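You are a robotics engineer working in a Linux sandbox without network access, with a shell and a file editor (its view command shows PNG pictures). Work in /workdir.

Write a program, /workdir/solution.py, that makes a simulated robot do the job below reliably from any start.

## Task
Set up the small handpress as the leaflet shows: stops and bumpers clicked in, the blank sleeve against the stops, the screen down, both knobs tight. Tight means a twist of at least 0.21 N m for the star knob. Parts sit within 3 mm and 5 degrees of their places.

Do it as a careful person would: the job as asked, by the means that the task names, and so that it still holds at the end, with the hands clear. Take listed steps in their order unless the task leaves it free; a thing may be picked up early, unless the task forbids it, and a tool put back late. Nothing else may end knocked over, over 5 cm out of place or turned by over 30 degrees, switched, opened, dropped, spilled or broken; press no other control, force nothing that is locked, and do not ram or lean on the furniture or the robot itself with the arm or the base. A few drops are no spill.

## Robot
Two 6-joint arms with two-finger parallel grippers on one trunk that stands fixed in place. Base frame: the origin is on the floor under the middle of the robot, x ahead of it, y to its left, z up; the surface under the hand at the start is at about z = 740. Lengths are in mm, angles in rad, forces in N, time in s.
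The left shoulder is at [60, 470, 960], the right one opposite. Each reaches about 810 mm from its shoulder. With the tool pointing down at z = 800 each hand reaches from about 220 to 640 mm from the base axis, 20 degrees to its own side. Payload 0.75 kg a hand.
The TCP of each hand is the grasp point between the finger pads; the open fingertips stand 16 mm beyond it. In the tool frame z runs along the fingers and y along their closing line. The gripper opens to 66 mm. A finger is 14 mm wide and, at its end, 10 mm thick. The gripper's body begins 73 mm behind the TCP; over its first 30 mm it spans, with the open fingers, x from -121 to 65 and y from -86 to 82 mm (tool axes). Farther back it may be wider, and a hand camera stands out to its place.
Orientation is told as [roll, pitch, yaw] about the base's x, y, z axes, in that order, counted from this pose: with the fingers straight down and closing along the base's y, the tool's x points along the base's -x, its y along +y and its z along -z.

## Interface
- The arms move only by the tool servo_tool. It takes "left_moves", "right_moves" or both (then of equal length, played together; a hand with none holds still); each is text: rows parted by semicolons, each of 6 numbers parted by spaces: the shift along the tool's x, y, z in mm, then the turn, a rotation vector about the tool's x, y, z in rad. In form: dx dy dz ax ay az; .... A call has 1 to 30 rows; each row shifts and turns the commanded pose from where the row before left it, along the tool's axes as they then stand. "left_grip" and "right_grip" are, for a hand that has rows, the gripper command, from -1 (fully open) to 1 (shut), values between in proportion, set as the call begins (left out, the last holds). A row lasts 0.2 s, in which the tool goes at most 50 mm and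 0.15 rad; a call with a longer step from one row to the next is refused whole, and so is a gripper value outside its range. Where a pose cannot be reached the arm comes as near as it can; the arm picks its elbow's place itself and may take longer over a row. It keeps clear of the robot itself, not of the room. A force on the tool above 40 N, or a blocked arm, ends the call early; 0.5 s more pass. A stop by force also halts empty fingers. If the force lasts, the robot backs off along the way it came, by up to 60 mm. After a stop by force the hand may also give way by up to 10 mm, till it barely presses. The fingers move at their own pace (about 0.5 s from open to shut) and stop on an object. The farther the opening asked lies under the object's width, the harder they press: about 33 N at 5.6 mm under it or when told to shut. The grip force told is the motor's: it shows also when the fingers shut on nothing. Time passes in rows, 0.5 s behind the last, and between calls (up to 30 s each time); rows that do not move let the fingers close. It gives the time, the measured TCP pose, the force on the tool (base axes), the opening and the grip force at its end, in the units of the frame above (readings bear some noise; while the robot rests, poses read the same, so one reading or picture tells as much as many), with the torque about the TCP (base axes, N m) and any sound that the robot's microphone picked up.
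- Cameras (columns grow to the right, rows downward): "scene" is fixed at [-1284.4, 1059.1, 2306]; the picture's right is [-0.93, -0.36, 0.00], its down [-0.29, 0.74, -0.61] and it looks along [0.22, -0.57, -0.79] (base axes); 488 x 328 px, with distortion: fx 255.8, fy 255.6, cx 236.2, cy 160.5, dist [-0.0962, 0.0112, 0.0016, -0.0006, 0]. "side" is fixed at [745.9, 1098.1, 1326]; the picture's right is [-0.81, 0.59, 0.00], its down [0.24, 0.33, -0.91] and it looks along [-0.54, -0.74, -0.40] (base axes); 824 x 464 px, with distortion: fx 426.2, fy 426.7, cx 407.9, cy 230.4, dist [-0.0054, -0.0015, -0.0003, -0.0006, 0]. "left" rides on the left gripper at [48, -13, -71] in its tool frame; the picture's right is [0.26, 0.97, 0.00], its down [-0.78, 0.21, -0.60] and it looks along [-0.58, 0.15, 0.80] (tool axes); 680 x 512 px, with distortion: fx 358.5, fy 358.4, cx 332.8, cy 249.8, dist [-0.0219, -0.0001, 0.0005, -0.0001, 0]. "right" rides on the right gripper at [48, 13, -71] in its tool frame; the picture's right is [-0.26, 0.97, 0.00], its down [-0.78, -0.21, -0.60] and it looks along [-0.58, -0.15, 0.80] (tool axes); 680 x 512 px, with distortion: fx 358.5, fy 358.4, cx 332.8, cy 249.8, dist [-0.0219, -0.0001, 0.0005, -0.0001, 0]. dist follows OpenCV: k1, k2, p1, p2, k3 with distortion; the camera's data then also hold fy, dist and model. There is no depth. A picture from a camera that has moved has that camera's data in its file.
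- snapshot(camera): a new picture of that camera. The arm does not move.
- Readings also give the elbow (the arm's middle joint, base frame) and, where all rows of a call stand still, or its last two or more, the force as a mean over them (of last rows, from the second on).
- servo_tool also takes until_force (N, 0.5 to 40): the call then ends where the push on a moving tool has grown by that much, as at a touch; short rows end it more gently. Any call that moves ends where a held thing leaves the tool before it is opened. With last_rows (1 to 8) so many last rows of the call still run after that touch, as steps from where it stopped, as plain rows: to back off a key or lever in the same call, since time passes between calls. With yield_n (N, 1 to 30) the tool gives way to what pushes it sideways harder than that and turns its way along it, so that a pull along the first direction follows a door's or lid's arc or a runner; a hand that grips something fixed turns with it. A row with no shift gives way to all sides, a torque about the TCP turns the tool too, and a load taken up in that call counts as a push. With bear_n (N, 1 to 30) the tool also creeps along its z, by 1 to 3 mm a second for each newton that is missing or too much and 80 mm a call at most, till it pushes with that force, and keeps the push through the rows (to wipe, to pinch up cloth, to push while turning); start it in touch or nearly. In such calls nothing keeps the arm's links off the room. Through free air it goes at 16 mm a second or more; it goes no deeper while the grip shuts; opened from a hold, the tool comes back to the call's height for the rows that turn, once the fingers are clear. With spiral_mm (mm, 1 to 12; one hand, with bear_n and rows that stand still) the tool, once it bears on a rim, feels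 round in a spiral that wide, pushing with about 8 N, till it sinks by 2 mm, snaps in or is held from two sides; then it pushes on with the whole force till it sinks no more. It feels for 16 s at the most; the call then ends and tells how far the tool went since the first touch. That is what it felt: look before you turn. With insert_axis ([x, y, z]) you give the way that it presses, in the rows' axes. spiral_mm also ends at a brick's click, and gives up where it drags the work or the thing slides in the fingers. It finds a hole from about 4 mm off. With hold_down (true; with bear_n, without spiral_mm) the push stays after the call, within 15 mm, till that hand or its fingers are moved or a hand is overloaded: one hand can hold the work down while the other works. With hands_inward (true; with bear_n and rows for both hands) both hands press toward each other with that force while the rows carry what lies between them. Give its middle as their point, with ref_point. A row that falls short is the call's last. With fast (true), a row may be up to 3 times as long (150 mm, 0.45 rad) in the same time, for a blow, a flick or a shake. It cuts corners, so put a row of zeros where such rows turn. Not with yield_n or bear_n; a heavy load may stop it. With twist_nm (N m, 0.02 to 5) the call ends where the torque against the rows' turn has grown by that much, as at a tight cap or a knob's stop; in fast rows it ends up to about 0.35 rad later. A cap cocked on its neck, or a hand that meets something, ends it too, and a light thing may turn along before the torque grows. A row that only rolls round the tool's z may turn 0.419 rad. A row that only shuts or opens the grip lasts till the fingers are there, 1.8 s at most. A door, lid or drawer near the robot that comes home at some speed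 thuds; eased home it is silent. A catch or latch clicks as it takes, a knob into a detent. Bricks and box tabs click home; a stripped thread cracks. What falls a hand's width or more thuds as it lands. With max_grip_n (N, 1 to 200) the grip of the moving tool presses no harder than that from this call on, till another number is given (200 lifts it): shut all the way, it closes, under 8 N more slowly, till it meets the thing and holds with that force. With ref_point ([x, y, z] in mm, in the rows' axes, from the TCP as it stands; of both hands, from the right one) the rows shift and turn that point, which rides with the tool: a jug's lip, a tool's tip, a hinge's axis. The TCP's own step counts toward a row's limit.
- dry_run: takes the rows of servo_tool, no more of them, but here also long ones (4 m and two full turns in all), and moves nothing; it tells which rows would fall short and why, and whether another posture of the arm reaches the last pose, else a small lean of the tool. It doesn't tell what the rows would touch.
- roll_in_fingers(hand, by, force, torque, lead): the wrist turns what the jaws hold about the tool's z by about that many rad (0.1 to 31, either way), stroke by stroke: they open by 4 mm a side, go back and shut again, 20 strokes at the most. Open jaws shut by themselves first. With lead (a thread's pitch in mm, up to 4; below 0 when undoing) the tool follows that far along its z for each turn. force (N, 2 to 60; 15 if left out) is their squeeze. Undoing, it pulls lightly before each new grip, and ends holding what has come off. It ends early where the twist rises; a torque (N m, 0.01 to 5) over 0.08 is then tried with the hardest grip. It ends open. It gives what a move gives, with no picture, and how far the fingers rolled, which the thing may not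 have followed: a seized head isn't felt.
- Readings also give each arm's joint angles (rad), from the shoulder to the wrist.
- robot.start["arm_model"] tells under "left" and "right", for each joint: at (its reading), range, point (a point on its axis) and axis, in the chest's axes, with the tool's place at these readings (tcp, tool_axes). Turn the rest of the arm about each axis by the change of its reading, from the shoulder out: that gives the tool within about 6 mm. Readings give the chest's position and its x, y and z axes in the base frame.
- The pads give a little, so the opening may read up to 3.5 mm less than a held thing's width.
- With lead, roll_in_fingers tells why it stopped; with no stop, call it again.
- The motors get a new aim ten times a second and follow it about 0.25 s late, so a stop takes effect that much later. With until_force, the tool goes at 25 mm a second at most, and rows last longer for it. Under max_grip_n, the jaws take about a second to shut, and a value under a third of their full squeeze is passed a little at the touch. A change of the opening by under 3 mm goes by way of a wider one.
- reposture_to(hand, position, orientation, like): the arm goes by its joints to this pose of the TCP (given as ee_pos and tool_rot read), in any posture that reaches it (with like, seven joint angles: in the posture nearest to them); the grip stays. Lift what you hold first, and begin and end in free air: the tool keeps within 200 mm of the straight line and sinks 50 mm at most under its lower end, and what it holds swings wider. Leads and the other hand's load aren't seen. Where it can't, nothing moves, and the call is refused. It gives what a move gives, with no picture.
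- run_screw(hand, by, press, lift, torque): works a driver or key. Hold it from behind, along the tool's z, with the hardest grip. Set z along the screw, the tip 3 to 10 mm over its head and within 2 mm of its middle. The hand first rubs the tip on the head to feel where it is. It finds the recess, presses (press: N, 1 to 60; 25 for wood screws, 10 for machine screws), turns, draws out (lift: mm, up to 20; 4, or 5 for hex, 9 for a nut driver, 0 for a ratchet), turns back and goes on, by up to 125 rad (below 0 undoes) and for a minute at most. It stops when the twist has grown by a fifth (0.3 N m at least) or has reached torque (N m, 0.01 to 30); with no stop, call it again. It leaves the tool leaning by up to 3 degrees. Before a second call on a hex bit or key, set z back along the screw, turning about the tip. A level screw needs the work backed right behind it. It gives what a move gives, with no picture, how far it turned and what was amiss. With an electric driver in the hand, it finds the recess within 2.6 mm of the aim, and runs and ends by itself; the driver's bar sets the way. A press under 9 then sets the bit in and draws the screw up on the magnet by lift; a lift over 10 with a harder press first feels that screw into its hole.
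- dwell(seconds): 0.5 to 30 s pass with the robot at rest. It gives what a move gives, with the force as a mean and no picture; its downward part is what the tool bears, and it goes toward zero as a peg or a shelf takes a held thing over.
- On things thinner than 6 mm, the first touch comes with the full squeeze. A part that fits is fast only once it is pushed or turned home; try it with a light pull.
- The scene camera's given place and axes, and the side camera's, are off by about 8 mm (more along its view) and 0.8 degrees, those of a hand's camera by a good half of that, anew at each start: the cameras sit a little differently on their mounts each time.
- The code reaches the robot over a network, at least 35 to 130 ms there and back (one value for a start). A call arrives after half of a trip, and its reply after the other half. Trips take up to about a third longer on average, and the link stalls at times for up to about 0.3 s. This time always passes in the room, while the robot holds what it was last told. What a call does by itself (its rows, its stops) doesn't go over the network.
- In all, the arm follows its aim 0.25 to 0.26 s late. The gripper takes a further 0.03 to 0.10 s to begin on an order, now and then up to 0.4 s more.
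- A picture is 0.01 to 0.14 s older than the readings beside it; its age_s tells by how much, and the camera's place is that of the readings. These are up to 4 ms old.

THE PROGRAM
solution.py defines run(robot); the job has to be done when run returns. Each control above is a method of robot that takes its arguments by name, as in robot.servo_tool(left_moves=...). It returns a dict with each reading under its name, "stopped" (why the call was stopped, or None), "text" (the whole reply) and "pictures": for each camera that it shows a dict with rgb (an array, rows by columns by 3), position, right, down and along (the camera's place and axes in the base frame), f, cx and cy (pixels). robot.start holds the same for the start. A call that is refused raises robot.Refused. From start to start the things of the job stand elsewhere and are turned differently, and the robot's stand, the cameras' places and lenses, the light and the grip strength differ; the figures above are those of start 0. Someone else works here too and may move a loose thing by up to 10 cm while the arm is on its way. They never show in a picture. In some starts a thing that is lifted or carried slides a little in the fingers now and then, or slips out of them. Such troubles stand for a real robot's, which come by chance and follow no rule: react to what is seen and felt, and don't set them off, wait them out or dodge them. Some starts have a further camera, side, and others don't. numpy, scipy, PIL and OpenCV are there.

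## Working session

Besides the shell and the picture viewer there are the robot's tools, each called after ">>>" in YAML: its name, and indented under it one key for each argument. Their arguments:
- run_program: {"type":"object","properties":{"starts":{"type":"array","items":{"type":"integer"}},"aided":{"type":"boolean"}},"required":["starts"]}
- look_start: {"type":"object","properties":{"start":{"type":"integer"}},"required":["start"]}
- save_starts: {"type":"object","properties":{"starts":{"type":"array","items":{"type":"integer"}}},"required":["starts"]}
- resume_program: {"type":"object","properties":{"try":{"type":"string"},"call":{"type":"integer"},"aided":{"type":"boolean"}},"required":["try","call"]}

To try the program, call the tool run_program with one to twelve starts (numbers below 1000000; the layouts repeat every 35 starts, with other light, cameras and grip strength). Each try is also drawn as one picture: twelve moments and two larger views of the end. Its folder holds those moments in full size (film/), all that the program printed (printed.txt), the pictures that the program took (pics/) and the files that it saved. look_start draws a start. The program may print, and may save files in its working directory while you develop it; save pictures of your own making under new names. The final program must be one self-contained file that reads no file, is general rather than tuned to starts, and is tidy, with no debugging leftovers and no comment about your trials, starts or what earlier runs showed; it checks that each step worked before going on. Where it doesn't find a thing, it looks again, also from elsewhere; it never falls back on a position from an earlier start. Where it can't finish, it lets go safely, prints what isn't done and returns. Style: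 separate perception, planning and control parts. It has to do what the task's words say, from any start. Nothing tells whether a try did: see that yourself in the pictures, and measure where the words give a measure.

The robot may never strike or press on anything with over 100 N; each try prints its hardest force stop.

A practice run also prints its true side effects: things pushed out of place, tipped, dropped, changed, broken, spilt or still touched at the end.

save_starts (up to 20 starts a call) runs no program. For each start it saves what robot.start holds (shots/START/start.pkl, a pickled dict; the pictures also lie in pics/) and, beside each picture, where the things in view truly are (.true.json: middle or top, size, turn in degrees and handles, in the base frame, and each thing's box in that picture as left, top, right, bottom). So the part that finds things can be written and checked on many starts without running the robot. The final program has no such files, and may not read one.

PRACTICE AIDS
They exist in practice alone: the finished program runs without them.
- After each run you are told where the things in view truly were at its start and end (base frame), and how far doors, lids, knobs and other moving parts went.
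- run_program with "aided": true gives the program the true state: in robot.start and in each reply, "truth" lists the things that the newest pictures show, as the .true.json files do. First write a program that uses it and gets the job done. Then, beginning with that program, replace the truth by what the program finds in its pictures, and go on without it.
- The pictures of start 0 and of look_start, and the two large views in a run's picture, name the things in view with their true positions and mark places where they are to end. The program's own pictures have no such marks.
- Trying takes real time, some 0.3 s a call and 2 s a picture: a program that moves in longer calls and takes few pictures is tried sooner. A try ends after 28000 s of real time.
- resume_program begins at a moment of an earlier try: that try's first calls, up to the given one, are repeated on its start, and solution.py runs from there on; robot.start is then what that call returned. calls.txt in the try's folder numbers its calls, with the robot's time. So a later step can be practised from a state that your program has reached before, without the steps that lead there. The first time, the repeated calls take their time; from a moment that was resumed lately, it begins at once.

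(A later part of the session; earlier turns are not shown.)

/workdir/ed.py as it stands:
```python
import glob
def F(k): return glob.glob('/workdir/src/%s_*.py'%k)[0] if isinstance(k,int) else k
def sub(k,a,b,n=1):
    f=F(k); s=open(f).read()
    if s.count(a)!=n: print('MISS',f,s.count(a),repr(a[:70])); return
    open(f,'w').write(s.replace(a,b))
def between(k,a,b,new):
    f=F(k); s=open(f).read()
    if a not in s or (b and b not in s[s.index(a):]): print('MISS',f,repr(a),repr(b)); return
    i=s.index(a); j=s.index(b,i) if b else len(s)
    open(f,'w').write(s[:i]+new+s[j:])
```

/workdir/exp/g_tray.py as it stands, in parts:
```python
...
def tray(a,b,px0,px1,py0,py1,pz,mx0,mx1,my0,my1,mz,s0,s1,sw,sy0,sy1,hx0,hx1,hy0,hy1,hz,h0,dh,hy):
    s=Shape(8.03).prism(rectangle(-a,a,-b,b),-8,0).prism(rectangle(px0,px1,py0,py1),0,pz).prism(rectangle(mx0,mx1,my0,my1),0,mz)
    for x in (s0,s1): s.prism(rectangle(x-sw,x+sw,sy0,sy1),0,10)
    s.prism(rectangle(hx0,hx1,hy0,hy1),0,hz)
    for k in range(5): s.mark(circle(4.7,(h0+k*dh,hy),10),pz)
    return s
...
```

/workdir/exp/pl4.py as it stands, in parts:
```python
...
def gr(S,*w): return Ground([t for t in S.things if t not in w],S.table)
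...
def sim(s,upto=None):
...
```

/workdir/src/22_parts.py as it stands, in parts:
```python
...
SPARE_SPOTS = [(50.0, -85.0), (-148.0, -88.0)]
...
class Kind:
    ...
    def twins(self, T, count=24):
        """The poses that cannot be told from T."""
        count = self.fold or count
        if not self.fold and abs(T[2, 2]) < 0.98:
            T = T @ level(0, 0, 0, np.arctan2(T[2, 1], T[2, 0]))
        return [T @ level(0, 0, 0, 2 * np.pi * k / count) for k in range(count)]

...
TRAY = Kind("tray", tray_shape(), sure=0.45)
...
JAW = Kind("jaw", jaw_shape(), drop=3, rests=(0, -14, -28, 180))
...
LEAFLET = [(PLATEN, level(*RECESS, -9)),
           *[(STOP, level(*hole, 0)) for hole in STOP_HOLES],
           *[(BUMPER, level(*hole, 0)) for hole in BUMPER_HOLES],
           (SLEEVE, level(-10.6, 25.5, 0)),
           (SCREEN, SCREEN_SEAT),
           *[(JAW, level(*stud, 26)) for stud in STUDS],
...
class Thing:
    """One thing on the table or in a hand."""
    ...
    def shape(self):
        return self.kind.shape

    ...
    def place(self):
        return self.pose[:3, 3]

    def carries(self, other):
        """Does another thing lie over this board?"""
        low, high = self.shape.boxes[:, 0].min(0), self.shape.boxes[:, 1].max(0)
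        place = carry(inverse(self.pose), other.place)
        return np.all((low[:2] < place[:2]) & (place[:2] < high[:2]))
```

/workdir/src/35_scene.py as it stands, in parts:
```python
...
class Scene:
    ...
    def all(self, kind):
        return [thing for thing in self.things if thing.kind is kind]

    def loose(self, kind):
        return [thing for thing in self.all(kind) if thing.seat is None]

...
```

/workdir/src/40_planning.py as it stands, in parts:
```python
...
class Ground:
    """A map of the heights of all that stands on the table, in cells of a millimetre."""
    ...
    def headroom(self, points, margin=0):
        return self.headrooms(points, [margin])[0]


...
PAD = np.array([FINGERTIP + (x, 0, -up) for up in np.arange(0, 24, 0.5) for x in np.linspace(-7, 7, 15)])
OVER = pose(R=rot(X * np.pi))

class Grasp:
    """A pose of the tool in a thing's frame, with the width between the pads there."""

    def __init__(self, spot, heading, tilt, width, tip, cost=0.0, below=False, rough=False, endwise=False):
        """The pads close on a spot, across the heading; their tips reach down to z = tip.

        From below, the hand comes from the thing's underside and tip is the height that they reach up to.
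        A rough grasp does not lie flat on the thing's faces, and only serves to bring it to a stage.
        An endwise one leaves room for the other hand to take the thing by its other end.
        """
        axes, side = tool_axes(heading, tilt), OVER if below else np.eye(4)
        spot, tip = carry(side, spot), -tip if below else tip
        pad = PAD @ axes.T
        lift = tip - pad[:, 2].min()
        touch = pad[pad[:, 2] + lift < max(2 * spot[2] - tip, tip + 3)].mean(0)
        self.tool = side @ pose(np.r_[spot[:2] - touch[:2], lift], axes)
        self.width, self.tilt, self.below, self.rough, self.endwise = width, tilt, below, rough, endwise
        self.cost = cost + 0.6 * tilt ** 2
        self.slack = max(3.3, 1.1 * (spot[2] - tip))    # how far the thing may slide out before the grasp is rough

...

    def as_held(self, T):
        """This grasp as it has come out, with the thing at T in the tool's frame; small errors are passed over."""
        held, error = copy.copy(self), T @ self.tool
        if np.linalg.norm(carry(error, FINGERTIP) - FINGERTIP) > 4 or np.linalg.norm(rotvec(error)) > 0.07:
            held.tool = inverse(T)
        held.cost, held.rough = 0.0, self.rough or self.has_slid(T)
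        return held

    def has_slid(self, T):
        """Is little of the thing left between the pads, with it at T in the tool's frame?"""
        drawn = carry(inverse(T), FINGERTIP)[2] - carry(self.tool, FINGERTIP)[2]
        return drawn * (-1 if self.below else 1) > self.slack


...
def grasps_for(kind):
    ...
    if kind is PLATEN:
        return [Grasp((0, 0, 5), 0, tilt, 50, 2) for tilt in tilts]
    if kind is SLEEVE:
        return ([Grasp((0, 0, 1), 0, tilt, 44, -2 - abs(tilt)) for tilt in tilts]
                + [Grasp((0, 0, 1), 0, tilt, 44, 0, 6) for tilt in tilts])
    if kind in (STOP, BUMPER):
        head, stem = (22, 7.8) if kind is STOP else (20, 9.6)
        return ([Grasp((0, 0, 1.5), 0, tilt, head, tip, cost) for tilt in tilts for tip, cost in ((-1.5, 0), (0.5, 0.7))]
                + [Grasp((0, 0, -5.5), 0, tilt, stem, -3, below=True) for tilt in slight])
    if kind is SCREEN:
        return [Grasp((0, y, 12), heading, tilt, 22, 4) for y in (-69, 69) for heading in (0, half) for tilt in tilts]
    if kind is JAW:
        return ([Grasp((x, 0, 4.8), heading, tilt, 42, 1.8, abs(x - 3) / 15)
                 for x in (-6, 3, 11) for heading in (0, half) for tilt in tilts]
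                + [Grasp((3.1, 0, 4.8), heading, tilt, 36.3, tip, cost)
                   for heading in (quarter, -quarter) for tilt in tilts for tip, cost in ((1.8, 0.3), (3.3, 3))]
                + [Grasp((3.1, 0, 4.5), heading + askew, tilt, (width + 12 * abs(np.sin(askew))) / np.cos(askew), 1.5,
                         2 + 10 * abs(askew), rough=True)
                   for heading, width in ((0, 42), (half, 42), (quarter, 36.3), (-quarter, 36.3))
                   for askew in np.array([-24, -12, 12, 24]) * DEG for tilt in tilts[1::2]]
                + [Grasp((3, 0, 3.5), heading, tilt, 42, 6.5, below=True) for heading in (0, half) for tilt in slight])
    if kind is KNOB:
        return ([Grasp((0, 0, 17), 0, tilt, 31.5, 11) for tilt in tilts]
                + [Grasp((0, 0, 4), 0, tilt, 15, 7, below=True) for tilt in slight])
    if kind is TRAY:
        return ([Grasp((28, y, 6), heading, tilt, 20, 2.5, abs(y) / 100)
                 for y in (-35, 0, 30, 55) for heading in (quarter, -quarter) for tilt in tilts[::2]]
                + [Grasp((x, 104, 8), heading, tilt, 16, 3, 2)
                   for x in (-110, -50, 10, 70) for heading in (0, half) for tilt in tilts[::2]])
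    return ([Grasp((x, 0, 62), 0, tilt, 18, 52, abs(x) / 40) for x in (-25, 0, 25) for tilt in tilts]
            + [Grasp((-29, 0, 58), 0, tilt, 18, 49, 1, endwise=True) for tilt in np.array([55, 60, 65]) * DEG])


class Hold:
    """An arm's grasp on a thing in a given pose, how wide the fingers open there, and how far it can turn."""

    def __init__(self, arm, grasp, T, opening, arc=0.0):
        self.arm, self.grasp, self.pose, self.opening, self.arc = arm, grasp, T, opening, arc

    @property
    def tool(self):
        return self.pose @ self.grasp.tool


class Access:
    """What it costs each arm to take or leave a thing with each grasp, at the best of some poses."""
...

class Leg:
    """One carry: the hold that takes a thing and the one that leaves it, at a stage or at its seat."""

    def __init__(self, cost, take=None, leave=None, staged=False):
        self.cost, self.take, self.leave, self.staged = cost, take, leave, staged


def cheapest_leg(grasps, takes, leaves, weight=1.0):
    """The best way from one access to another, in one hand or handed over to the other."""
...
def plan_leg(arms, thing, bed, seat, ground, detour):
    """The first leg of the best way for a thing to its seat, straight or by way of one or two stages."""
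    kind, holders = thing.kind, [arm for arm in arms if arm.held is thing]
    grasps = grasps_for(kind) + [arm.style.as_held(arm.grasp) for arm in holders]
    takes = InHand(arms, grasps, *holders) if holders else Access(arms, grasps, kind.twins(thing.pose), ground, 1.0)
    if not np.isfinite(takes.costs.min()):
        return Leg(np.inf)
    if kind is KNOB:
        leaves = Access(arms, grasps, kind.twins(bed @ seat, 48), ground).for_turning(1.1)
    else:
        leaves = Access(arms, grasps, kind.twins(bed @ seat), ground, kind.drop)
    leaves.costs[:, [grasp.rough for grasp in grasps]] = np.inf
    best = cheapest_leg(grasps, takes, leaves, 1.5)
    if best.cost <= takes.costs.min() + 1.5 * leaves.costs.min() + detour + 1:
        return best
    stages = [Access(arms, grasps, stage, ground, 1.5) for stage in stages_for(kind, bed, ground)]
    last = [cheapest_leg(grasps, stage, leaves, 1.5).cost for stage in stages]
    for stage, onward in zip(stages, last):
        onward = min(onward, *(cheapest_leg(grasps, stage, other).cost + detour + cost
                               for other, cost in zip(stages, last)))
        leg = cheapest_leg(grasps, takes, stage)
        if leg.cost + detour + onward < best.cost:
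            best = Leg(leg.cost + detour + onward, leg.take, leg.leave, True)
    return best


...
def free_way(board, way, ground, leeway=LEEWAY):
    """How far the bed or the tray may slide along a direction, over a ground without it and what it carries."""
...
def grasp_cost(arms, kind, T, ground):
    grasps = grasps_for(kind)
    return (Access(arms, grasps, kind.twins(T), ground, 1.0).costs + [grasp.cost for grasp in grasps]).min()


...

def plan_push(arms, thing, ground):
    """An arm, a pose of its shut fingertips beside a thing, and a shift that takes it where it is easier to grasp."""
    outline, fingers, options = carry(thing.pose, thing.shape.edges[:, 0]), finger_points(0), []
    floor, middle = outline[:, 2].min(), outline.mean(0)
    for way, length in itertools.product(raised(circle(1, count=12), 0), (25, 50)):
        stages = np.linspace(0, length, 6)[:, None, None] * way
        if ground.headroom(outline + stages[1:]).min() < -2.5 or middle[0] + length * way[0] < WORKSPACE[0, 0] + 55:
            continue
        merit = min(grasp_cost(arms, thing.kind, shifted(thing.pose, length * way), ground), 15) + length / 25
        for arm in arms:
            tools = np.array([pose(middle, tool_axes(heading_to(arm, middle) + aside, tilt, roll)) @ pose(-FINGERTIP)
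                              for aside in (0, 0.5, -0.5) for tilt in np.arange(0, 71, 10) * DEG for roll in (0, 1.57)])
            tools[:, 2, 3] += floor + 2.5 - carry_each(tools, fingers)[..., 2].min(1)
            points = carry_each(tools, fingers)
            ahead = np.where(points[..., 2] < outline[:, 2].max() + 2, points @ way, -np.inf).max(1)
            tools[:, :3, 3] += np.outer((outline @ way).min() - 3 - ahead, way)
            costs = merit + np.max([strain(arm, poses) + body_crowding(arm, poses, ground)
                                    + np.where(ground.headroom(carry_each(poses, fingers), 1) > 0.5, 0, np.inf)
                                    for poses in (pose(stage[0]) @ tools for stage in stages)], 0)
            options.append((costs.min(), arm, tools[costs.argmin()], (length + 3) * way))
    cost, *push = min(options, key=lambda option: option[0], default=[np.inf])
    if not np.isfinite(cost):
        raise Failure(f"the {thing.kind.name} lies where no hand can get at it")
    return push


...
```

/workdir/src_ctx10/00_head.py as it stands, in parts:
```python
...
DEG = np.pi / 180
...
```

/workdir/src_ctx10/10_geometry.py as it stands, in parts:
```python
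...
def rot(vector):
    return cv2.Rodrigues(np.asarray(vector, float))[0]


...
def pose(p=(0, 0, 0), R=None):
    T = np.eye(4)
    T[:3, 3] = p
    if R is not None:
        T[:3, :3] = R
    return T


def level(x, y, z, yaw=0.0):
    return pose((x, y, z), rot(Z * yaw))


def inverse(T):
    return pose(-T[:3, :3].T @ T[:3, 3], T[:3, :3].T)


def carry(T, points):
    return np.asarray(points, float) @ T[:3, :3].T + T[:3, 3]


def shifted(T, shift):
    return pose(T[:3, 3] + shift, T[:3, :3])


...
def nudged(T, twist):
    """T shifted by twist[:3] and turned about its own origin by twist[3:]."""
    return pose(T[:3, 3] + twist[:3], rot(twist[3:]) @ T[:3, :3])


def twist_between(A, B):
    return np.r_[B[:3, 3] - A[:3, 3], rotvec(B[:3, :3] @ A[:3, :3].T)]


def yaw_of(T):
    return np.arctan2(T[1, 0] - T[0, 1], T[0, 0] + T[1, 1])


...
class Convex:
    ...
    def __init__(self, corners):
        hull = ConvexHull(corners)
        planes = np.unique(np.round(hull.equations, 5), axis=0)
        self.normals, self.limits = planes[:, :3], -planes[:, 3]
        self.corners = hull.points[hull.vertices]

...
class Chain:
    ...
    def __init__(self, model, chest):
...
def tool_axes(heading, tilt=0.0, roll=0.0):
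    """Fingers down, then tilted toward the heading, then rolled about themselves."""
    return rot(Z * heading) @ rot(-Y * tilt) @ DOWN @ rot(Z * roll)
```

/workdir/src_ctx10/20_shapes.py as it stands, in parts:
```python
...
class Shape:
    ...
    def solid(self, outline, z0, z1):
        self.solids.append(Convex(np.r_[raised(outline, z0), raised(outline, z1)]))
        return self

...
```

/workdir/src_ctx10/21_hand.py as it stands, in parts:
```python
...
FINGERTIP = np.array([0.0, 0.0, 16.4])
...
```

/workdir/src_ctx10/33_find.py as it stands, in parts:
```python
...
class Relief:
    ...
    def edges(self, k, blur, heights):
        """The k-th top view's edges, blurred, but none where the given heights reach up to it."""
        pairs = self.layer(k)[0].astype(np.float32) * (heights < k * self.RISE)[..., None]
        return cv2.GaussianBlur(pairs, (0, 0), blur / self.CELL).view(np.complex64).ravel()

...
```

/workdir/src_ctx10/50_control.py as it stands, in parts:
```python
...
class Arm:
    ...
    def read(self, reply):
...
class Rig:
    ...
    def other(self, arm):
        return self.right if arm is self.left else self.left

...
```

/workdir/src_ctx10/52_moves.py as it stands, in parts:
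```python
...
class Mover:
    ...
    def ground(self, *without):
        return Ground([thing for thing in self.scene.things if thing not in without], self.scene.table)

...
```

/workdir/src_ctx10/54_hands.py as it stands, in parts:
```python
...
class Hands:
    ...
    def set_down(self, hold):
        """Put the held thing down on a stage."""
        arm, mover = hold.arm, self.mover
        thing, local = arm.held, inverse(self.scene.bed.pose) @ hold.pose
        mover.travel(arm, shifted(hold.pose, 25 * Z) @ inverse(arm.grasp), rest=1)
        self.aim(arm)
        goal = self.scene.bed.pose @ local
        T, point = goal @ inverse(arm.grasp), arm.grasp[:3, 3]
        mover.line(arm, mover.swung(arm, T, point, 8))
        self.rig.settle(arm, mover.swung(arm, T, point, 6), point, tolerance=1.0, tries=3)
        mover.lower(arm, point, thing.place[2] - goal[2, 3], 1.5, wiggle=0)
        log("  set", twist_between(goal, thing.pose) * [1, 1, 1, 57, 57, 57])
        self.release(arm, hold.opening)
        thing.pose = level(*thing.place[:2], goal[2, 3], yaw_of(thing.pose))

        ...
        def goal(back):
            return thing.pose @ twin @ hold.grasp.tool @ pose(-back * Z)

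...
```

View /workdir/v/a.png

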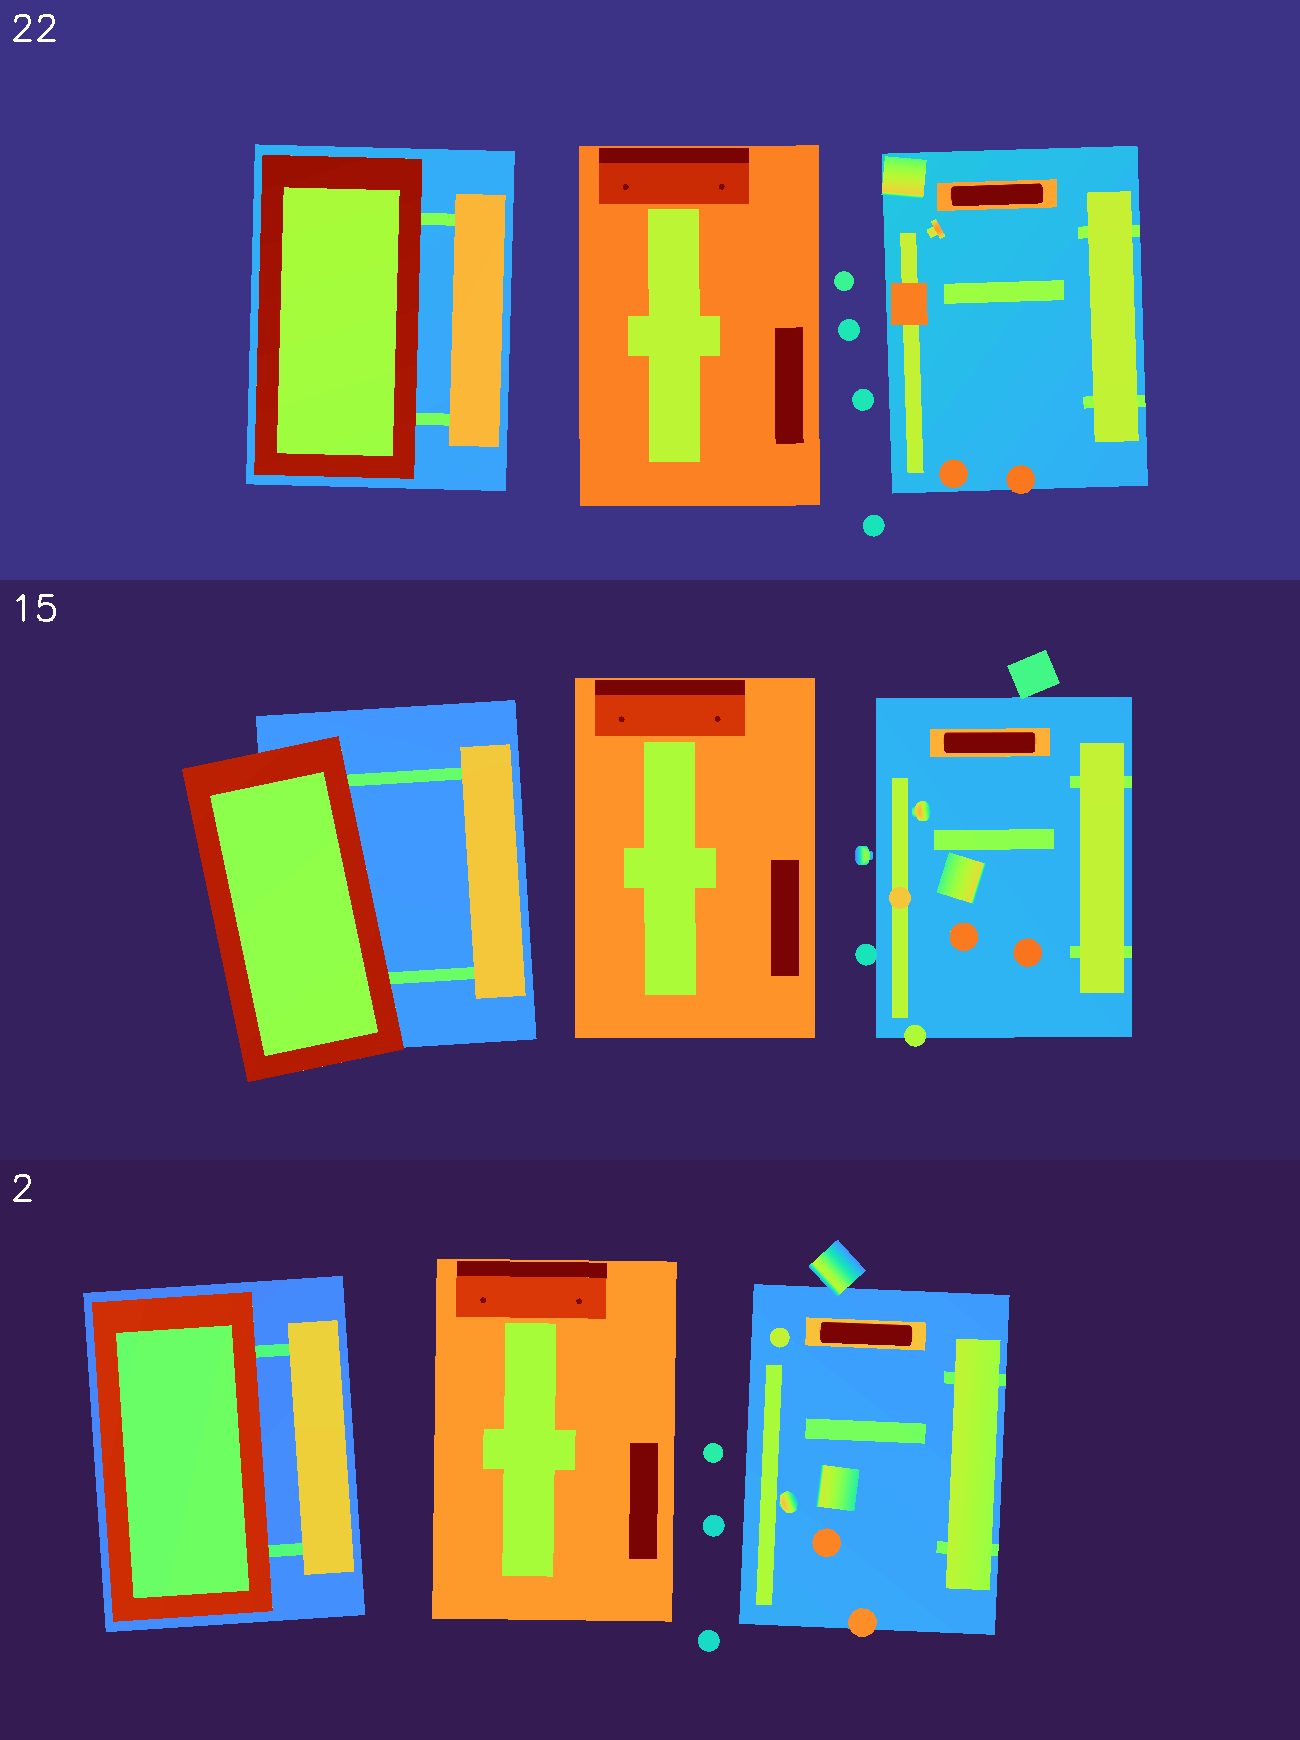

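```bash
cd /workdir; rm -f o0*.jpg; cp -r src src_ctx11; cat src/10_geometry.py | sed -n 73,163p; cat src/20_shapes.py | head -70; cat src/52_moves.py
```

```text
class Convex:
    """A convex solid: the points with normals @ point <= limits."""

    def __init__(self, corners):
        hull = ConvexHull(corners)
        planes = np.unique(np.round(hull.equations, 5), axis=0)
        self.normals, self.limits = planes[:, :3], -planes[:, 3]
        self.corners = hull.points[hull.vertices]

    def distance(self, points):
        """Height of points over the nearest face; below zero inside."""
        return (points @ self.normals.T - self.limits).max(-1)

    def hides(self, points, eye, grow=-0.2):
        """Which points does the solid cover, seen from the eye?"""
        start = self.normals @ eye - self.limits - grow
        slope = (points - eye) @ self.normals.T
        cross = -start / np.where(np.abs(slope) < 1e-9, 1e-9, slope)
        enter = np.where(slope <= -1e-9, cross, 0).max(1)
        leave = np.where(slope > -1e-9, cross, 1).min(1)
        return enter < leave


# ----------------------------------------------------------------------------
# Kinematics
# ----------------------------------------------------------------------------

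class Chain:
    """A six-joint arm whose last three axes meet in the wrist."""

    JOINTS = [0, 1, 3, 4, 5, 6]

    def __init__(self, model, chest):
        T = np.eye(4)
        axes, points = [], []
        for j in self.JOINTS:
            axis, point = np.array(model["axis"][j]), np.array(model["point"][j])
            axes.append(T[:3, :3] @ axis)
            points.append(carry(T, point))
            T = T @ turned(np.eye(4), -unit(axis) * model["at"][j], point)
        self.sign = np.sign(axes[0][2])
        self.shoulder = points[1] + chest
        self.upper = (points[2] - points[1]) * [1, 0, 1]
        self.forearm = np.linalg.norm(points[4] - points[2])
        self.hand = np.linalg.norm(carry(T, model["tcp"]) - points[4])
        self.low, self.high = np.array(model["range"])[self.JOINTS].T

    def joints(self, q):
        """Axes and points of the joints, and the tool's pose."""
        R, point, axes, points = np.eye(3), self.shoulder, [], []
        links = (0 * Z, self.upper, self.forearm * Z, 0 * Z, 0 * Z, self.hand * Z)
        for angle, axis, link in zip(q, (self.sign * Z, Y, Y, self.sign * Z, Y, self.sign * Z), links):
            axes.append(R @ axis)
            points.append(point)
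            R = R @ rot(axis * angle)
            point = point + R @ link
        return np.array(axes), np.array(points), pose(point, R)

    def forward(self, q):
        return self.joints(q)[2]

    def jacobian(self, q, point):
        """Shift of a point that rides with the tool, and its turn, per joint."""
        axes, points, _ = self.joints(q)
        return np.c_[np.cross(axes, point - points), axes].T

    def solve(self, T):
        """Joint angles with the elbow up and the wrist bent down, for one pose or many; NaN out of reach."""
        x, y, z = np.moveaxis(T[..., :3, 3] - self.hand * T[..., :3, 2] - self.shoulder, -1, 0)
        upper, kink = np.linalg.norm(self.upper), np.arctan2(self.upper[0], self.upper[2])
        cosine = (x * x + y * y + z * z - upper ** 2 - self.forearm ** 2) / (2 * upper * self.forearm)
        bend, waist = np.arccos(np.where(np.abs(cosine) <= 1, cosine, np.nan)), np.arctan2(y, x)
        lift = (np.arctan2(np.hypot(x, y), z) - kink
                - np.arctan2(self.forearm * np.sin(bend), upper + self.forearm * cosine))
        side = np.stack([-np.sin(waist), np.cos(waist), 0 * waist], -1)
        slope = (lift + bend + kink)[..., None]
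        along = np.cross(side, Z) * np.sin(slope) + Z * np.cos(slope)
        M = np.stack([np.cross(side, along), side, along], -2) @ T[..., :3, :3]
        return np.stack([self.sign * waist, lift, bend + kink, self.sign * np.arctan2(M[..., 1, 2], M[..., 0, 2]),
                         np.arccos(np.clip(M[..., 2, 2], -1, 1)),
                         self.sign * np.arctan2(M[..., 2, 1], -M[..., 2, 0])], -1)


DOWN = np.diag([-1.0, 1.0, -1.0])


def tool_axes(heading, tilt=0.0, roll=0.0):
    """Fingers down, then tilted toward the heading, then rolled about themselves."""
    return rot(Z * heading) @ rot(-Y * tilt) @ DOWN @ rot(Z * roll)


# ----------------------------------------------------------------------------
# Models of the things
# ----------------------------------------------------------------------------

def rectangle(x0, x1, y0, y1):
    return np.array([[x0, y0], [x1, y0], [x1, y1], [x0, y1]], float)


def circle(radius, centre=(0, 0), count=20):
    angles = np.arange(count) * 2 * np.pi / count
    return np.c_[np.cos(angles), np.sin(angles)] * np.reshape(radius, (-1, 1)) + centre


def raised(outline, z):
    return np.c_[outline, np.full(len(outline), float(z))]


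class Shape:
    """Convex solids, and points on the edges that a camera can see on them."""

    def __init__(self, step):
        self.step = step
        self.solids = []
        self.edges = np.zeros((0, 4, 3))    # point, tangent, normals of the two faces
        self.sharp = np.zeros(0, bool)      # the others show only as a silhouette

    def edge(self, a, b, first, second, sharp=True, count=None):
        count = count or max(1, int(round(np.linalg.norm(b - a) / self.step)))
        rows = [[a + (b - a) * (i + 0.5) / count, unit(b - a), first, second] for i in range(count)]
        self.edges = np.concatenate([self.edges, rows])
        self.sharp = np.r_[self.sharp, [sharp] * count]
        return self

    def mark(self, outline, z, facing=Z):
        """An outline that lies in a face, such as the rim of a hole."""
        points = raised(outline, z)
        for a, b in zip(points, np.roll(points, -1, 0)):
            self.edge(a, b, facing, facing)
        return self

    def solid(self, outline, z0, z1):
        self.solids.append(Convex(np.r_[raised(outline, z0), raised(outline, z1)]))
        return self

    def prism(self, outline, z0, z1, foot=True, core=None):
        """An upright prism; core is the convex part of an outline that is not convex."""
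        low, high = raised(outline, z0), raised(outline, z1)
        sides = unit(np.cross(np.roll(low, -1, 0) - low, Z))
        for i, side in enumerate(sides):
            j = (i + 1) % len(sides)
            self.edge(high[i], high[j], Z, side)
            if foot:
                self.edge(low[i], low[j], -Z, side)
            self.edge(low[j], high[j], side, sides[j], sharp=side @ sides[j] < 0.5)
        return self.solid(outline if core is None else core, z0, z1)

    def lathe(self, profile, sharp, count=20, stretch=(0, 0)):
        """A convex turned part, given by radii and heights from below; sharp lists the rings that stand out.

        Its quarters may be pulled apart by twice the stretch, to make a rounded block.
        """
        spokes = circle(1, count=count) @ rot(Z * np.pi / count)[:2, :2]
        rings = [raised(radius * spokes + np.sign(spokes) * stretch, z) for radius, z in profile]
        faces = [unit(np.cross(np.roll(low, -1, 0) - low, high - low)) for low, high in zip(rings, rings[1:])]
        faces = [np.tile(-Z, (count, 1)), *faces, np.tile(Z, (count, 1))]
        for k, ring in enumerate(rings):
            for i in range(count):
                j = (i + 1) % count
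                self.edge(ring[i], ring[j], faces[k][i], faces[k + 1][i], sharp=k in sharp)
                if k and profile[k][1] - profile[k - 1][1] > 2:
# ----------------------------------------------------------------------------
# Control: moving about among the things
# ----------------------------------------------------------------------------

PARKED = np.array([0.0, -0.25, 2.05, 0.0, 1.35, 0.0])
WAIST, SHOULDER = np.eye(6)[:2]
WIGGLE = np.array([3, 0, 5, 5, 5, 0]) * 1e-3    # about as much as the joints' friction takes up


def blend(A, B, share):
    return nudged(A, share * twist_between(A, B))


class Mover:
    """Moves the hands among the things on the table."""

    def __init__(self, rig, scene):
        self.rig, self.scene = rig, scene

    def ground(self, *without):
        return Ground([thing for thing in self.scene.things if thing not in without], self.scene.table)

    @staticmethod
    def joints(arm, T):
        q = arm.solve(T, -0.1)
        if q is None:
            raise Failure(f"a pose is out of the {arm.name} arm's reach")
        return q

    @staticmethod
    def above(arm, T, height):
        """Joints for a pose over T, drawn in toward the shoulder where the reach asks for that."""
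        inward = unit((arm.chain.shoulder - T[:3, 3]) * [1, 1, 0])
        for back in (0, 5, 10, 20, 40, -20, -50):
            q = arm.solve(shifted(T, height * Z + back * inward), -0.1)
            if q is not None:
                return q
        raise Failure(f"the {arm.name} arm cannot rise from a pose")

    def straight(self, arm, A, B, step):
        twist = twist_between(A, B)
        count = int(max(np.linalg.norm(twist[:3]), 250 * np.linalg.norm(twist[3:])) / step) + 1
        return [self.joints(arm, blend(A, B, (i + 1) / count)) for i in range(count)]

    def run(self, arm, path, opening=None, rest=0):
        stopped = self.rig.follow({arm: path}, None if opening is None else {arm: opening}, rest)
        if stopped:
            arm.shunned.append(path[-1])
            raise Failure(f"the {arm.name} arm was {stopped}")

    def line(self, arm, T, step=12.0, opening=None, rest=0):
        """Go straight to a pose through free air; step is the way per row."""
        self.run(arm, self.straight(arm, arm.tool, T, step), opening, rest)

    def travel(self, arm, goal, opening=None, rest=0):
        """Go to a pose: up, across and down, as high as the things on the way ask."""
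        ground, start = self.ground(arm.held), arm.tool
        points = hand_points(arm, arm.opening if opening is None else opening)[::2]
        if arm.held:
            points = np.r_[points, carry(arm.grasp, arm.held.shape.edges[:, 0])]
        pace = 0.6 if arm.held else 1.0
        for height in np.arange(min(start[2, 3], goal[2, 3]), 1150, 20):
            rise, fall = ([self.above(arm, T, h) for h in np.linspace(0, max(height - T[2, 3], 0), 1 + int(
                np.ceil(max(height - T[2, 3], 0) / (36 * pace))))] for T in (start, goal))
            across = self.rig.sweep(arm, fall[-1], pace, rise[-1])
            checked = [rise[-1], *across]
            checked += [(a + b) / 2 for a, b in zip(checked, across)]
            if all(ground.headroom(carry(arm.eye.tool(q), points), 12) > 18 for q in checked):
                return self.run(arm, rise[1:] + across + fall[-2::-1], opening, rest)
        raise Failure(f"the {arm.name} arm finds no free way")

    def park(self, arm):
        if np.abs(arm.q - PARKED).max() > 0.2:
            self.travel(arm, arm.eye.tool(PARKED))

    def rise(self, arm, height, step=10.0, rest=0):
        self.line(arm, arm.eye.tool(self.above(arm, arm.tool, height)), step, rest=rest)

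    def hover(self, arm, T, distance, opening):
        """A free pose near T from which the hand's camera sees what the fingers reach at T."""
        ground, points = self.ground(), hand_points(arm, opening)[::2]
        for share in (1.0, 0.6, 0.3):
            S = shifted(T, distance * unit((1 - share) * Z - share * T[:3, 2]))
            if arm.solve(S) is not None and ground.headroom(carry(S, points), 12) > 18:
                return S
        return arm.eye.tool(self.above(arm, T, distance))

    def grip(self, arm, opening, force=200):
        self.rig.send({arm: [arm.aim]}, {arm: opening}, max_grip_n=force)

    def bear(self, arm, poses, force, point, **options):
        """Follow poses while a point of the tool exerts a force."""
        load = arm.load(force, point)
        return self.rig.send({arm: [aim + load for aim in arm.aims([self.joints(arm, T) for T in poses])]}, **options)

    def drag(self, arm, shift):
        """Shift the tool against the friction of what it pulls, and ease off. Returns how far it came."""
        start, length, way = arm.tool, np.linalg.norm(shift), unit(shift)
        force, came = 4 * way, np.zeros(3)
        while came @ way < length - 2.5 and np.linalg.norm(force) < 36:
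            goal = (came @ way + min(8, 0.6 * (length - came @ way))) * way
            aim = self.joints(arm, shifted(start, goal)) + arm.sag + arm.load(force, FINGERTIP)
            if self.rig.send({arm: [aim] * 2}):
                break
            came, before = carry(arm.tool, FINGERTIP) - carry(start, FINGERTIP), came
            aside = came - (came @ way) * way
            lag = (goal - came) @ way
            force = force + way * (3.0 if (came - before) @ way < 0.3 else np.clip(0.4 * lag, -3, 2)) - 0.3 * aside
            log("   drag", came, force)
        self.rig.sync(arm)
        return carry(arm.tool, FINGERTIP) - carry(start, FINGERTIP)

    @staticmethod
    def swung(arm, T, point, height):
        """The pose from which the shoulder alone lowers a point of the tool by a height to where it is at T."""
        q = Mover.joints(arm, T)
        return arm.eye.tool(q - SHOULDER * height / np.linalg.norm((carry(T, point) - arm.chain.shoulder)[:2]))

    def lower(self, arm, point, way, force, wiggle=1.0):
        """Lower the tool by the shoulder, so that it does not stray, and bear down. Returns how far it sank."""
        start, load = carry(arm.tool, point), arm.load(-force * Z, point)
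        still = arm.q + arm.sag + SHOULDER * arm.play
        down = SHOULDER * way / -arm.rates(point)[2, 1]
        aims = [still + share * down + share ** 2 * load for share in ((0.3, 0.7, 1) if way else (1,))]
        if wiggle:
            aims += [aims[-1] + wiggle * WIGGLE * [a, 0, b, -a, b, 0] for a, b in ((1, 0), (0, 1), (-1, 0), (0, -1), (0, 0))]
        arm.lean = SHOULDER.copy()
        self.rig.send({arm: aims})
        return start[2] - carry(arm.tool, point)[2]

    def seek(self, arm, T, point, sight, depth, force, capture, taps, test=None):
        """Tap round the place where a point of the tool touches at pose T, till it sinks by a depth or passes a test.

        A picture tells that place least well along its line of sight; the height of the touches makes up for that.
        Without a test, the first tap goes wide on purpose, to learn that height.
        """
        centre = carry(T, point)
        places = np.indices((49, 49)).reshape(2, -1).T * 0.25 - 6

        def here():
            return carry(arm.tool, point) - centre

        def caught(offset):
            return np.exp(-(np.sum((places - offset[..., None, :]) ** 2, -1) / capture ** 2) ** 2)

        catches, untried = caught(places), np.ones(len(places))
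        heights, drift = [], np.zeros(2)
        for tap in range(taps):
            probing, surface = not (heights or test), np.median(heights or [0.0])
            shift = sight[:2] * surface * sight[2] / (sight[2] ** 2 + 0.15)
            squared = np.sum((places - np.multiply.outer((0.1, 0.55, 1.0), shift)[:, None]) ** 2, -1)
            belief = untried * np.sum(np.exp(-squared / 2) + 0.08 * np.exp(-squared / 10), 0)
            if probing:
                belief = caught(4.5 * unit(T[:2, 1]))
            chances = catches @ belief
            goal = self.swung(arm, shifted(T, np.r_[places[chances.argmax()] - drift, surface]), point, 5.0)
            if here()[2] < surface + 3:
                self.rig.nudge(arm, SHOULDER * (surface + 5 - here()[2]) / arm.rates(point)[2, 1])
            for attempt in range(8):
                arc = arm.rates(point)[:3, 1]
                landing = (here() + arc * (surface - here()[2]) / arc[2])[:2]
                if caught(landing + drift) @ belief > (0.05 if probing else 0.7 - 0.06 * attempt) * chances.max():
                    break
                self.rig.nudge(arm, arm.trim(goal, point, 40.0, 0.3)[0])
            sank = self.lower(arm, point, max(here()[2] - surface, 0.1), force)
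            trace, deep = [here()], surface - depth - 1.8 * probing
            while sank > 0.3 and here()[2] > deep:
                sank = self.lower(arm, point, 0, force)
                trace.append(here())
            log("  tap", tap, attempt, places[chances.argmax()], landing, *trace[:1], *trace[1:][-1:])
            if test() if test else here()[2] <= deep:
                log("  found", arm.held.kind.name, arm.name, tap, here(), "%.2f" % surface, sight)
                return True
            if trace[-1][2] > 8:
                break
            untried *= 1 - 0.8 * caught(np.array([landing, *np.array(trace)[:, :2]])).max(0)
            drift += 0.3 * (np.clip(trace[0][:2] - landing, -1, 1) - drift)
            heights.append(max(trace[-1][2], -3.0))
        return False

    def is_tied(self, arm, point):
        """Does a point of the tool stay where it is under a light pull, upward and toward the robot's side?"""
        q, start, rates = arm.q, carry(arm.tool, point), arm.rates(point)
        step = WAIST * -10 * np.sign(rates[0, 0]) / np.linalg.norm(rates[:3, 0]) + SHOULDER * 3.5 / rates[2, 1]
        self.rig.send({arm: arm.aims([q + step / 2, q + step, q + step])})
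        moved = carry(arm.tool, point) - start
        log("   tied?", moved)
        if np.linalg.norm(moved[:2]) > 4:
            return False
        arm.lean = np.zeros(6)
        self.rig.send({arm: [q + arm.sag]})
        return True
```

```bash
cd /workdir; cat > /tmp/e1.py <<'EOF'
from ed import *
between(40,'    def __init__(self, spot, heading, tilt, width, tip','    def as_held(self, T):','''    def __init__(self, spot, heading, tilt, width, tip, cost=0.0, side=UPRIGHT, rough=False, endwise=False):
        """The pads close on a spot, across the heading; their tips reach down to z = tip.

        All this is told in the frame side, whose z points to where the hand comes from.
        A rough grasp does not lie flat on the thing's faces, and only serves to bring it to a stage.
        An endwise one leaves room for the other hand to take the thing by its other end.
        """
        axes = tool_axes(heading, tilt)
        pad = PAD @ axes.T
        lift = tip - pad[:, 2].min()
        touch = pad[pad[:, 2] + lift < max(2 * spot[2] - tip, tip + 3)].mean(0)
        self.tool, self.up = side @ pose(np.r_[spot[:2] - touch[:2], lift], axes), side[:3, 2]
        self.width, self.tilt, self.below, self.rough, self.endwise = width, tilt, side is OVER, rough, endwise
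        self.cost = cost + 0.6 * tilt ** 2
        self.slack = max(3.3, 1.1 * (spot[2] - tip))    # how far the thing may slide out before the grasp is rough

    def on_twin(self, T):
        """This grasp on a twin of the thing, whose pose in the thing's frame is T."""
        grasp = copy.copy(self)
        grasp.tool, grasp.up = T @ self.tool, T[:3, :3] @ self.up
        return grasp

''')
sub(40,'''        drawn = carry(inverse(T), FINGERTIP)[2] - carry(self.tool, FINGERTIP)[2]
        return drawn * (-1 if self.below else 1) > self.slack
''','''        return (carry(inverse(T), FINGERTIP) - carry(self.tool, FINGERTIP)) @ self.up > self.slack
''')
sub(40,'OVER = pose(R=rot(X * np.pi))','UPRIGHT, OVER = pose(), pose(R=rot(X * np.pi))\nGRAZES = (1.0, 2.2)     # how much higher than planned a thing may be taken: as a rule, and where there is no other way')
sub(40,'Grasp((0, 0, -5.5), 0, tilt, stem, -3, below=True)','Grasp((0, 0, 5.5), 0, tilt, stem, 3, side=OVER)')
sub(40,'Grasp((3, 0, 3.5), heading, tilt, 42, 6.5, below=True)','Grasp((3, 0, -3.5), heading, tilt, 42, -6.5, side=OVER)')
sub(40,'Grasp((0, 0, 4), 0, tilt, 15, 7, below=True)','Grasp((0, 0, -4), 0, tilt, 15, -7, side=OVER)')
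sub(40,'''class Hold:
''','''def pinches_for(thing):
    """Rough grasps on a thing as it lies, from all sides on which the pads meet it about opposite each other."""
    side, grasps = pose(R=thing.pose[:3, :3].T), []
    corners = np.concatenate([solid.corners for solid in thing.shape.solids]) @ side[:3, :3]
    for heading in np.arange(36) * 10 * DEG:
        closing = rot(Z * heading) @ Y
        across = corners @ closing
        a, b = corners[across > across.max() - 0.7].mean(0), corners[across < across.min() + 0.7].mean(0)
        askew, tip = np.linalg.norm(np.cross(a - b, closing)), min(a[2], b[2]) - 3
        if askew < min(0.5 * np.ptp(across), 10) and tip > corners[:, 2].min():
            grasps += [Grasp((a + b) / 2, heading, tilt * DEG, np.ptp(across), tip, askew / 2, side, rough=True)
                       for tilt in range(-30, 61, 10)]
    return grasps


class Hold:
''')
sub(40,'''class Leg:
''','''def access_to_take(arms, grasps, poses, ground):
    for graze in GRAZES:
        takes = Access(arms, grasps, poses, ground, graze)
        if np.isfinite(takes.costs.min()):
            break
    takes.costs += 3 * (graze - GRAZES[0])
    return takes


class Leg:
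''')
sub(40,'Access(arms, grasps, kind.twins(thing.pose), ground, 1.0)','access_to_take(arms, grasps, kind.twins(thing.pose), ground)')
sub(40,'return (Access(arms, grasps, kind.twins(T), ground, 1.0).costs + [grasp.cost for grasp in grasps]).min()','return (access_to_take(arms, grasps, kind.twins(T), ground).costs + [grasp.cost for grasp in grasps]).min()')
sub(40,'''def plan_push(arms, thing, ground):''','''def plan_move_aside(arms, thing, bed, ground):
    """A leg that brings a thing, lying as it does, to a free spot of the bed where it is easier to grasp."""
    grasps, best = pinches_for(thing), Leg(np.inf)
    if not grasps:
        return best
    takes = access_to_take(arms, grasps, [thing.pose], ground)
    lie, outline = pose(R=thing.pose[:3, :3]), thing.shape.edges[:, 0]
    lie[2, 3] = -carry(lie, outline)[:, 2].min()
    for spot, yaw in itertools.product(SPARE_SPOTS, np.arange(8) * np.pi / 4):
        T = bed @ level(*spot, 0, yaw) @ lie
        leg = cheapest_leg(grasps, takes, Access(arms, grasps, [T], ground, 1.5))
        if leg.cost < best.cost and ground.headroom(carry(T, outline), 4) > -2.5:
            leg.cost += grasp_cost(arms, thing.kind, T, ground)
            best = min(best, leg, key=lambda option: option.cost)
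    return best


def plan_push(arms, thing, ground):''')
sub(54,'''        thing.pose = level(*thing.place[:2], goal[2, 3], yaw_of(thing.pose))''','''        thing.pose = nudged(goal, twist_between(goal, thing.pose) * [1, 1, 0, 0, 0, 1])''')
EOF
python3 /tmp/e1.py; sed -n 1,72p src/10_geometry.py | sed -n 20,62p
cat > exp/pl6.py <<'EOF'
import sys; A_=sys.argv[1:]; sys.argv=sys.argv[:1]
exec(open('/workdir/exp/pl4.py').read())
for s,upto in ((22,5),(15,5),(2,9),(34,8),(15,9)):
    S,A=sim(s,upto); kind=LEAFLET[upto][0]
    for t in S.loose(kind):
        g=gr(S,t); t0=time.time()
        P=pinches_for(t); leg=plan_move_aside(A,t,S.bed.pose,g)
        print(s,kind.name,t.place.round(),'grasp %.1f'%grasp_cost(A,kind,t.pose,g),'pinches',len(P),'take %.1f'%(access_to_take(A,P,[t.pose],g).costs.min() if P else -1),'aside %.1f'%leg.cost,'%.1fs'%(time.time()-t0))
        if leg.take: print('    ',leg.take.arm.name,'tilt %.0f'%(leg.take.grasp.tilt/DEG),'w %.1f'%leg.take.grasp.width,'c %.1f'%leg.take.grasp.cost,leg.take.opening,leg.take.tool[:3,1].round(2),leg.leave.pose[:3,2:].T.round(2))
EOF
export OMP_NUM_THREADS=1 OPENBLAS_NUM_THREADS=1; python3 exp/pl6.py
```

```text
def pose(p=(0, 0, 0), R=None):
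    T = np.eye(4)
    T[:3, 3] = p
    if R is not None:
        T[:3, :3] = R
    return T


def level(x, y, z, yaw=0.0):
    return pose((x, y, z), rot(Z * yaw))


def inverse(T):
    return pose(-T[:3, :3].T @ T[:3, 3], T[:3, :3].T)


def carry(T, points):
    return np.asarray(points, float) @ T[:3, :3].T + T[:3, 3]


def shifted(T, shift):
    return pose(T[:3, 3] + shift, T[:3, :3])


def turned(T, vector, point):
    """T turned by a rotation vector about a point."""
    R = rot(vector)
    return pose(point + R @ (T[:3, 3] - point), R @ T[:3, :3])


def nudged(T, twist):
    """T shifted by twist[:3] and turned about its own origin by twist[3:]."""
    return pose(T[:3, 3] + twist[:3], rot(twist[3:]) @ T[:3, :3])


def twist_between(A, B):
    return np.r_[B[:3, 3] - A[:3, 3], rotvec(B[:3, :3] @ A[:3, :3].T)]


def yaw_of(T):
    return np.arctan2(T[1, 0] - T[0, 1], T[0, 0] + T[1, 1])
22 bumper [ 569. -286.  759.] grasp inf pinches 320 take 0.4 aside 2.6 0.9s
     right tilt 10 w 20.3 c 0.9 50.29522090736902 [0.64 0.77 0.  ] [[   0.48   -0.88    0.  ]
 [ 482.96 -134.46  779.75]]
15 bumper [ 568. -271.  756.] grasp inf pinches 360 take 0.6 aside 1.9 1.0s
     right tilt 0 w 20.2 c 0.6 50.237912774179435 [ 1. -0.  0.] [[   0.83    0.08    0.54]
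 [ 332.45 -133.67  777.26]]
2 jaw [ 693. -190.  745.] grasp inf pinches 80 take inf aside inf 0.2s
34 jaw [ 535. -277.  750.] grasp 8.9 pinches 20 take inf aside inf 0.2s
34 jaw [ 659. -347.  742.] grasp inf pinches 0 take -1.0 aside inf 0.0s
15 jaw [ 702. -385.  747.] grasp inf pinches 80 take inf aside inf 0.3s
```

```bash
cd /workdir; grep -n "def plan_move_aside\|def access_to_take\|def pinches_for" src/40_planning.py; cat > exp/pl7.py <<'EOF'
import sys; A_=sys.argv[1:]; sys.argv=sys.argv[:1]
exec(open('/workdir/exp/pl4.py').read())
S,A=sim(2,9); t=S.loose(JAW)[0]; tray=S.all(TRAY)[0]
print(t.pose.round(2), tray.pose.round(2), S.table, tray.carries(t))
g=Ground([o for o in S.things if not tray.carries(o)],S.table)
def settled(thing,ground):
    best=None
    yaw=yaw_of(thing.pose)
    Ts=[level(*thing.place[:2],0,yaw)@pose(R=rot(Y*r)) for r in thing.kind.rests[:2]]
    return Ts
for ang in (0,-15,-25,-35,-50,-65,-90,25,50):
    way=rot(Z*ang*DEG)@-X
    for lee in (41,57,80):
        sh=way*free_way(tray,way,g,lee)
        moved={o:Thing(o.kind,shifted(o.pose,sh*tray.carries(o))) for o in S.things}
        me=moved.pop(t); G=Ground(moved.values(),S.table)
        T=level(*t.place[:2],0,yaw_of(t.pose))@pose(R=rot(Y*-14*DEG)); T[2,3]+=S.table-carry(T,t.shape.edges[:,0])[:,2].min()
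        out=[]
        for P in (t.pose,T):
            th=Thing(JAW,P); pn=pinches_for(th)
            out+=['%.1f'%grasp_cost(A,JAW,P,G),'%.1f'%(access_to_take(A,pn,[P],G).costs.min() if pn else -1)]
        print(ang,lee,sh[:2].round(),out)
EOF
export OMP_NUM_THREADS=1 OPENBLAS_NUM_THREADS=1; python3 exp/pl7.py; grep -n "rests" src/33_find.py
```

```text
203:def pinches_for(thing):
301:def access_to_take(arms, grasps, poses, ground):
465:def plan_move_aside(arms, thing, bed, ground):
[[  -0.61   -0.74    0.29  693.02]
 [   0.67   -0.67   -0.31 -189.77]
 [   0.43   -0.      0.9   745.08]
 [   0.      0.      0.      1.  ]] [[   1.      0.04    0.    500.01]
 [  -0.04    1.     -0.   -224.83]
 [  -0.      0.      1.    747.11]
 [   0.      0.      0.      1.  ]] 738.5634317786053 False
0 41 [-41.   0.] ['inf', 'inf', 'inf', '-1.0']
0 57 [-57.   0.] ['inf', 'inf', '6.9', '-1.0']
0 80 [-80.   0.] ['inf', '0.6', '5.8', '-1.0']
-15 41 [-40.  11.] ['inf', 'inf', 'inf', '-1.0']
-15 57 [-54.  14.] ['inf', 'inf', '7.6', '-1.0']
-15 80 [-77.  21.] ['inf', '0.6', '5.8', '-1.0']
-25 41 [-37.  17.] ['inf', 'inf', 'inf', '-1.0']
-25 57 [-52.  24.] ['inf', 'inf', 'inf', '-1.0']
-25 80 [-73.  34.] ['inf', '0.7', '5.8', '-1.0']
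-35 41 [-34.  24.] ['inf', 'inf', 'inf', '-1.0']
-35 57 [-47.  33.] ['inf', 'inf', 'inf', '-1.0']
-35 80 [-66.  46.] ['inf', 'inf', '6.0', '-1.0']
-50 41 [-26.  31.] ['inf', 'inf', 'inf', '-1.0']
-50 57 [-36.  43.] ['inf', 'inf', 'inf', '-1.0']
-50 80 [-51.  61.] ['inf', 'inf', 'inf', '-1.0']
-65 41 [-17.  37.] ['inf', 'inf', 'inf', '-1.0']
-65 57 [-24.  52.] ['inf', 'inf', 'inf', '-1.0']
-65 80 [-27.  59.] ['inf', 'inf', 'inf', '-1.0']
-90 41 [-0. 41.] ['inf', 'inf', 'inf', '-1.0']
-90 57 [-0. 57.] ['inf', 'inf', 'inf', '-1.0']
-90 80 [-0. 57.] ['inf', 'inf', 'inf', '-1.0']
25 41 [-37. -17.] ['inf', 'inf', 'inf', '-1.0']
25 57 [-52. -24.] ['inf', '1.4', '7.2', '-1.0']
25 80 [-73. -34.] ['inf', '0.6', '5.8', '-1.0']
50 41 [-26. -31.] ['inf', 'inf', 'inf', '-1.0']
50 57 [-36. -43.] ['inf', 'inf', 'inf', '-1.0']
50 80 [-51. -61.] ['inf', '0.6', '6.0', '-1.0']
79:        """Likely poses of a kind of thing that rests at one of some heights over the table, a few for each place."""
87:        for rise, tilt in itertools.product(rises, kind.rests):
148:        if len(kind.rests) == 1 and kind.fold == 1:
```

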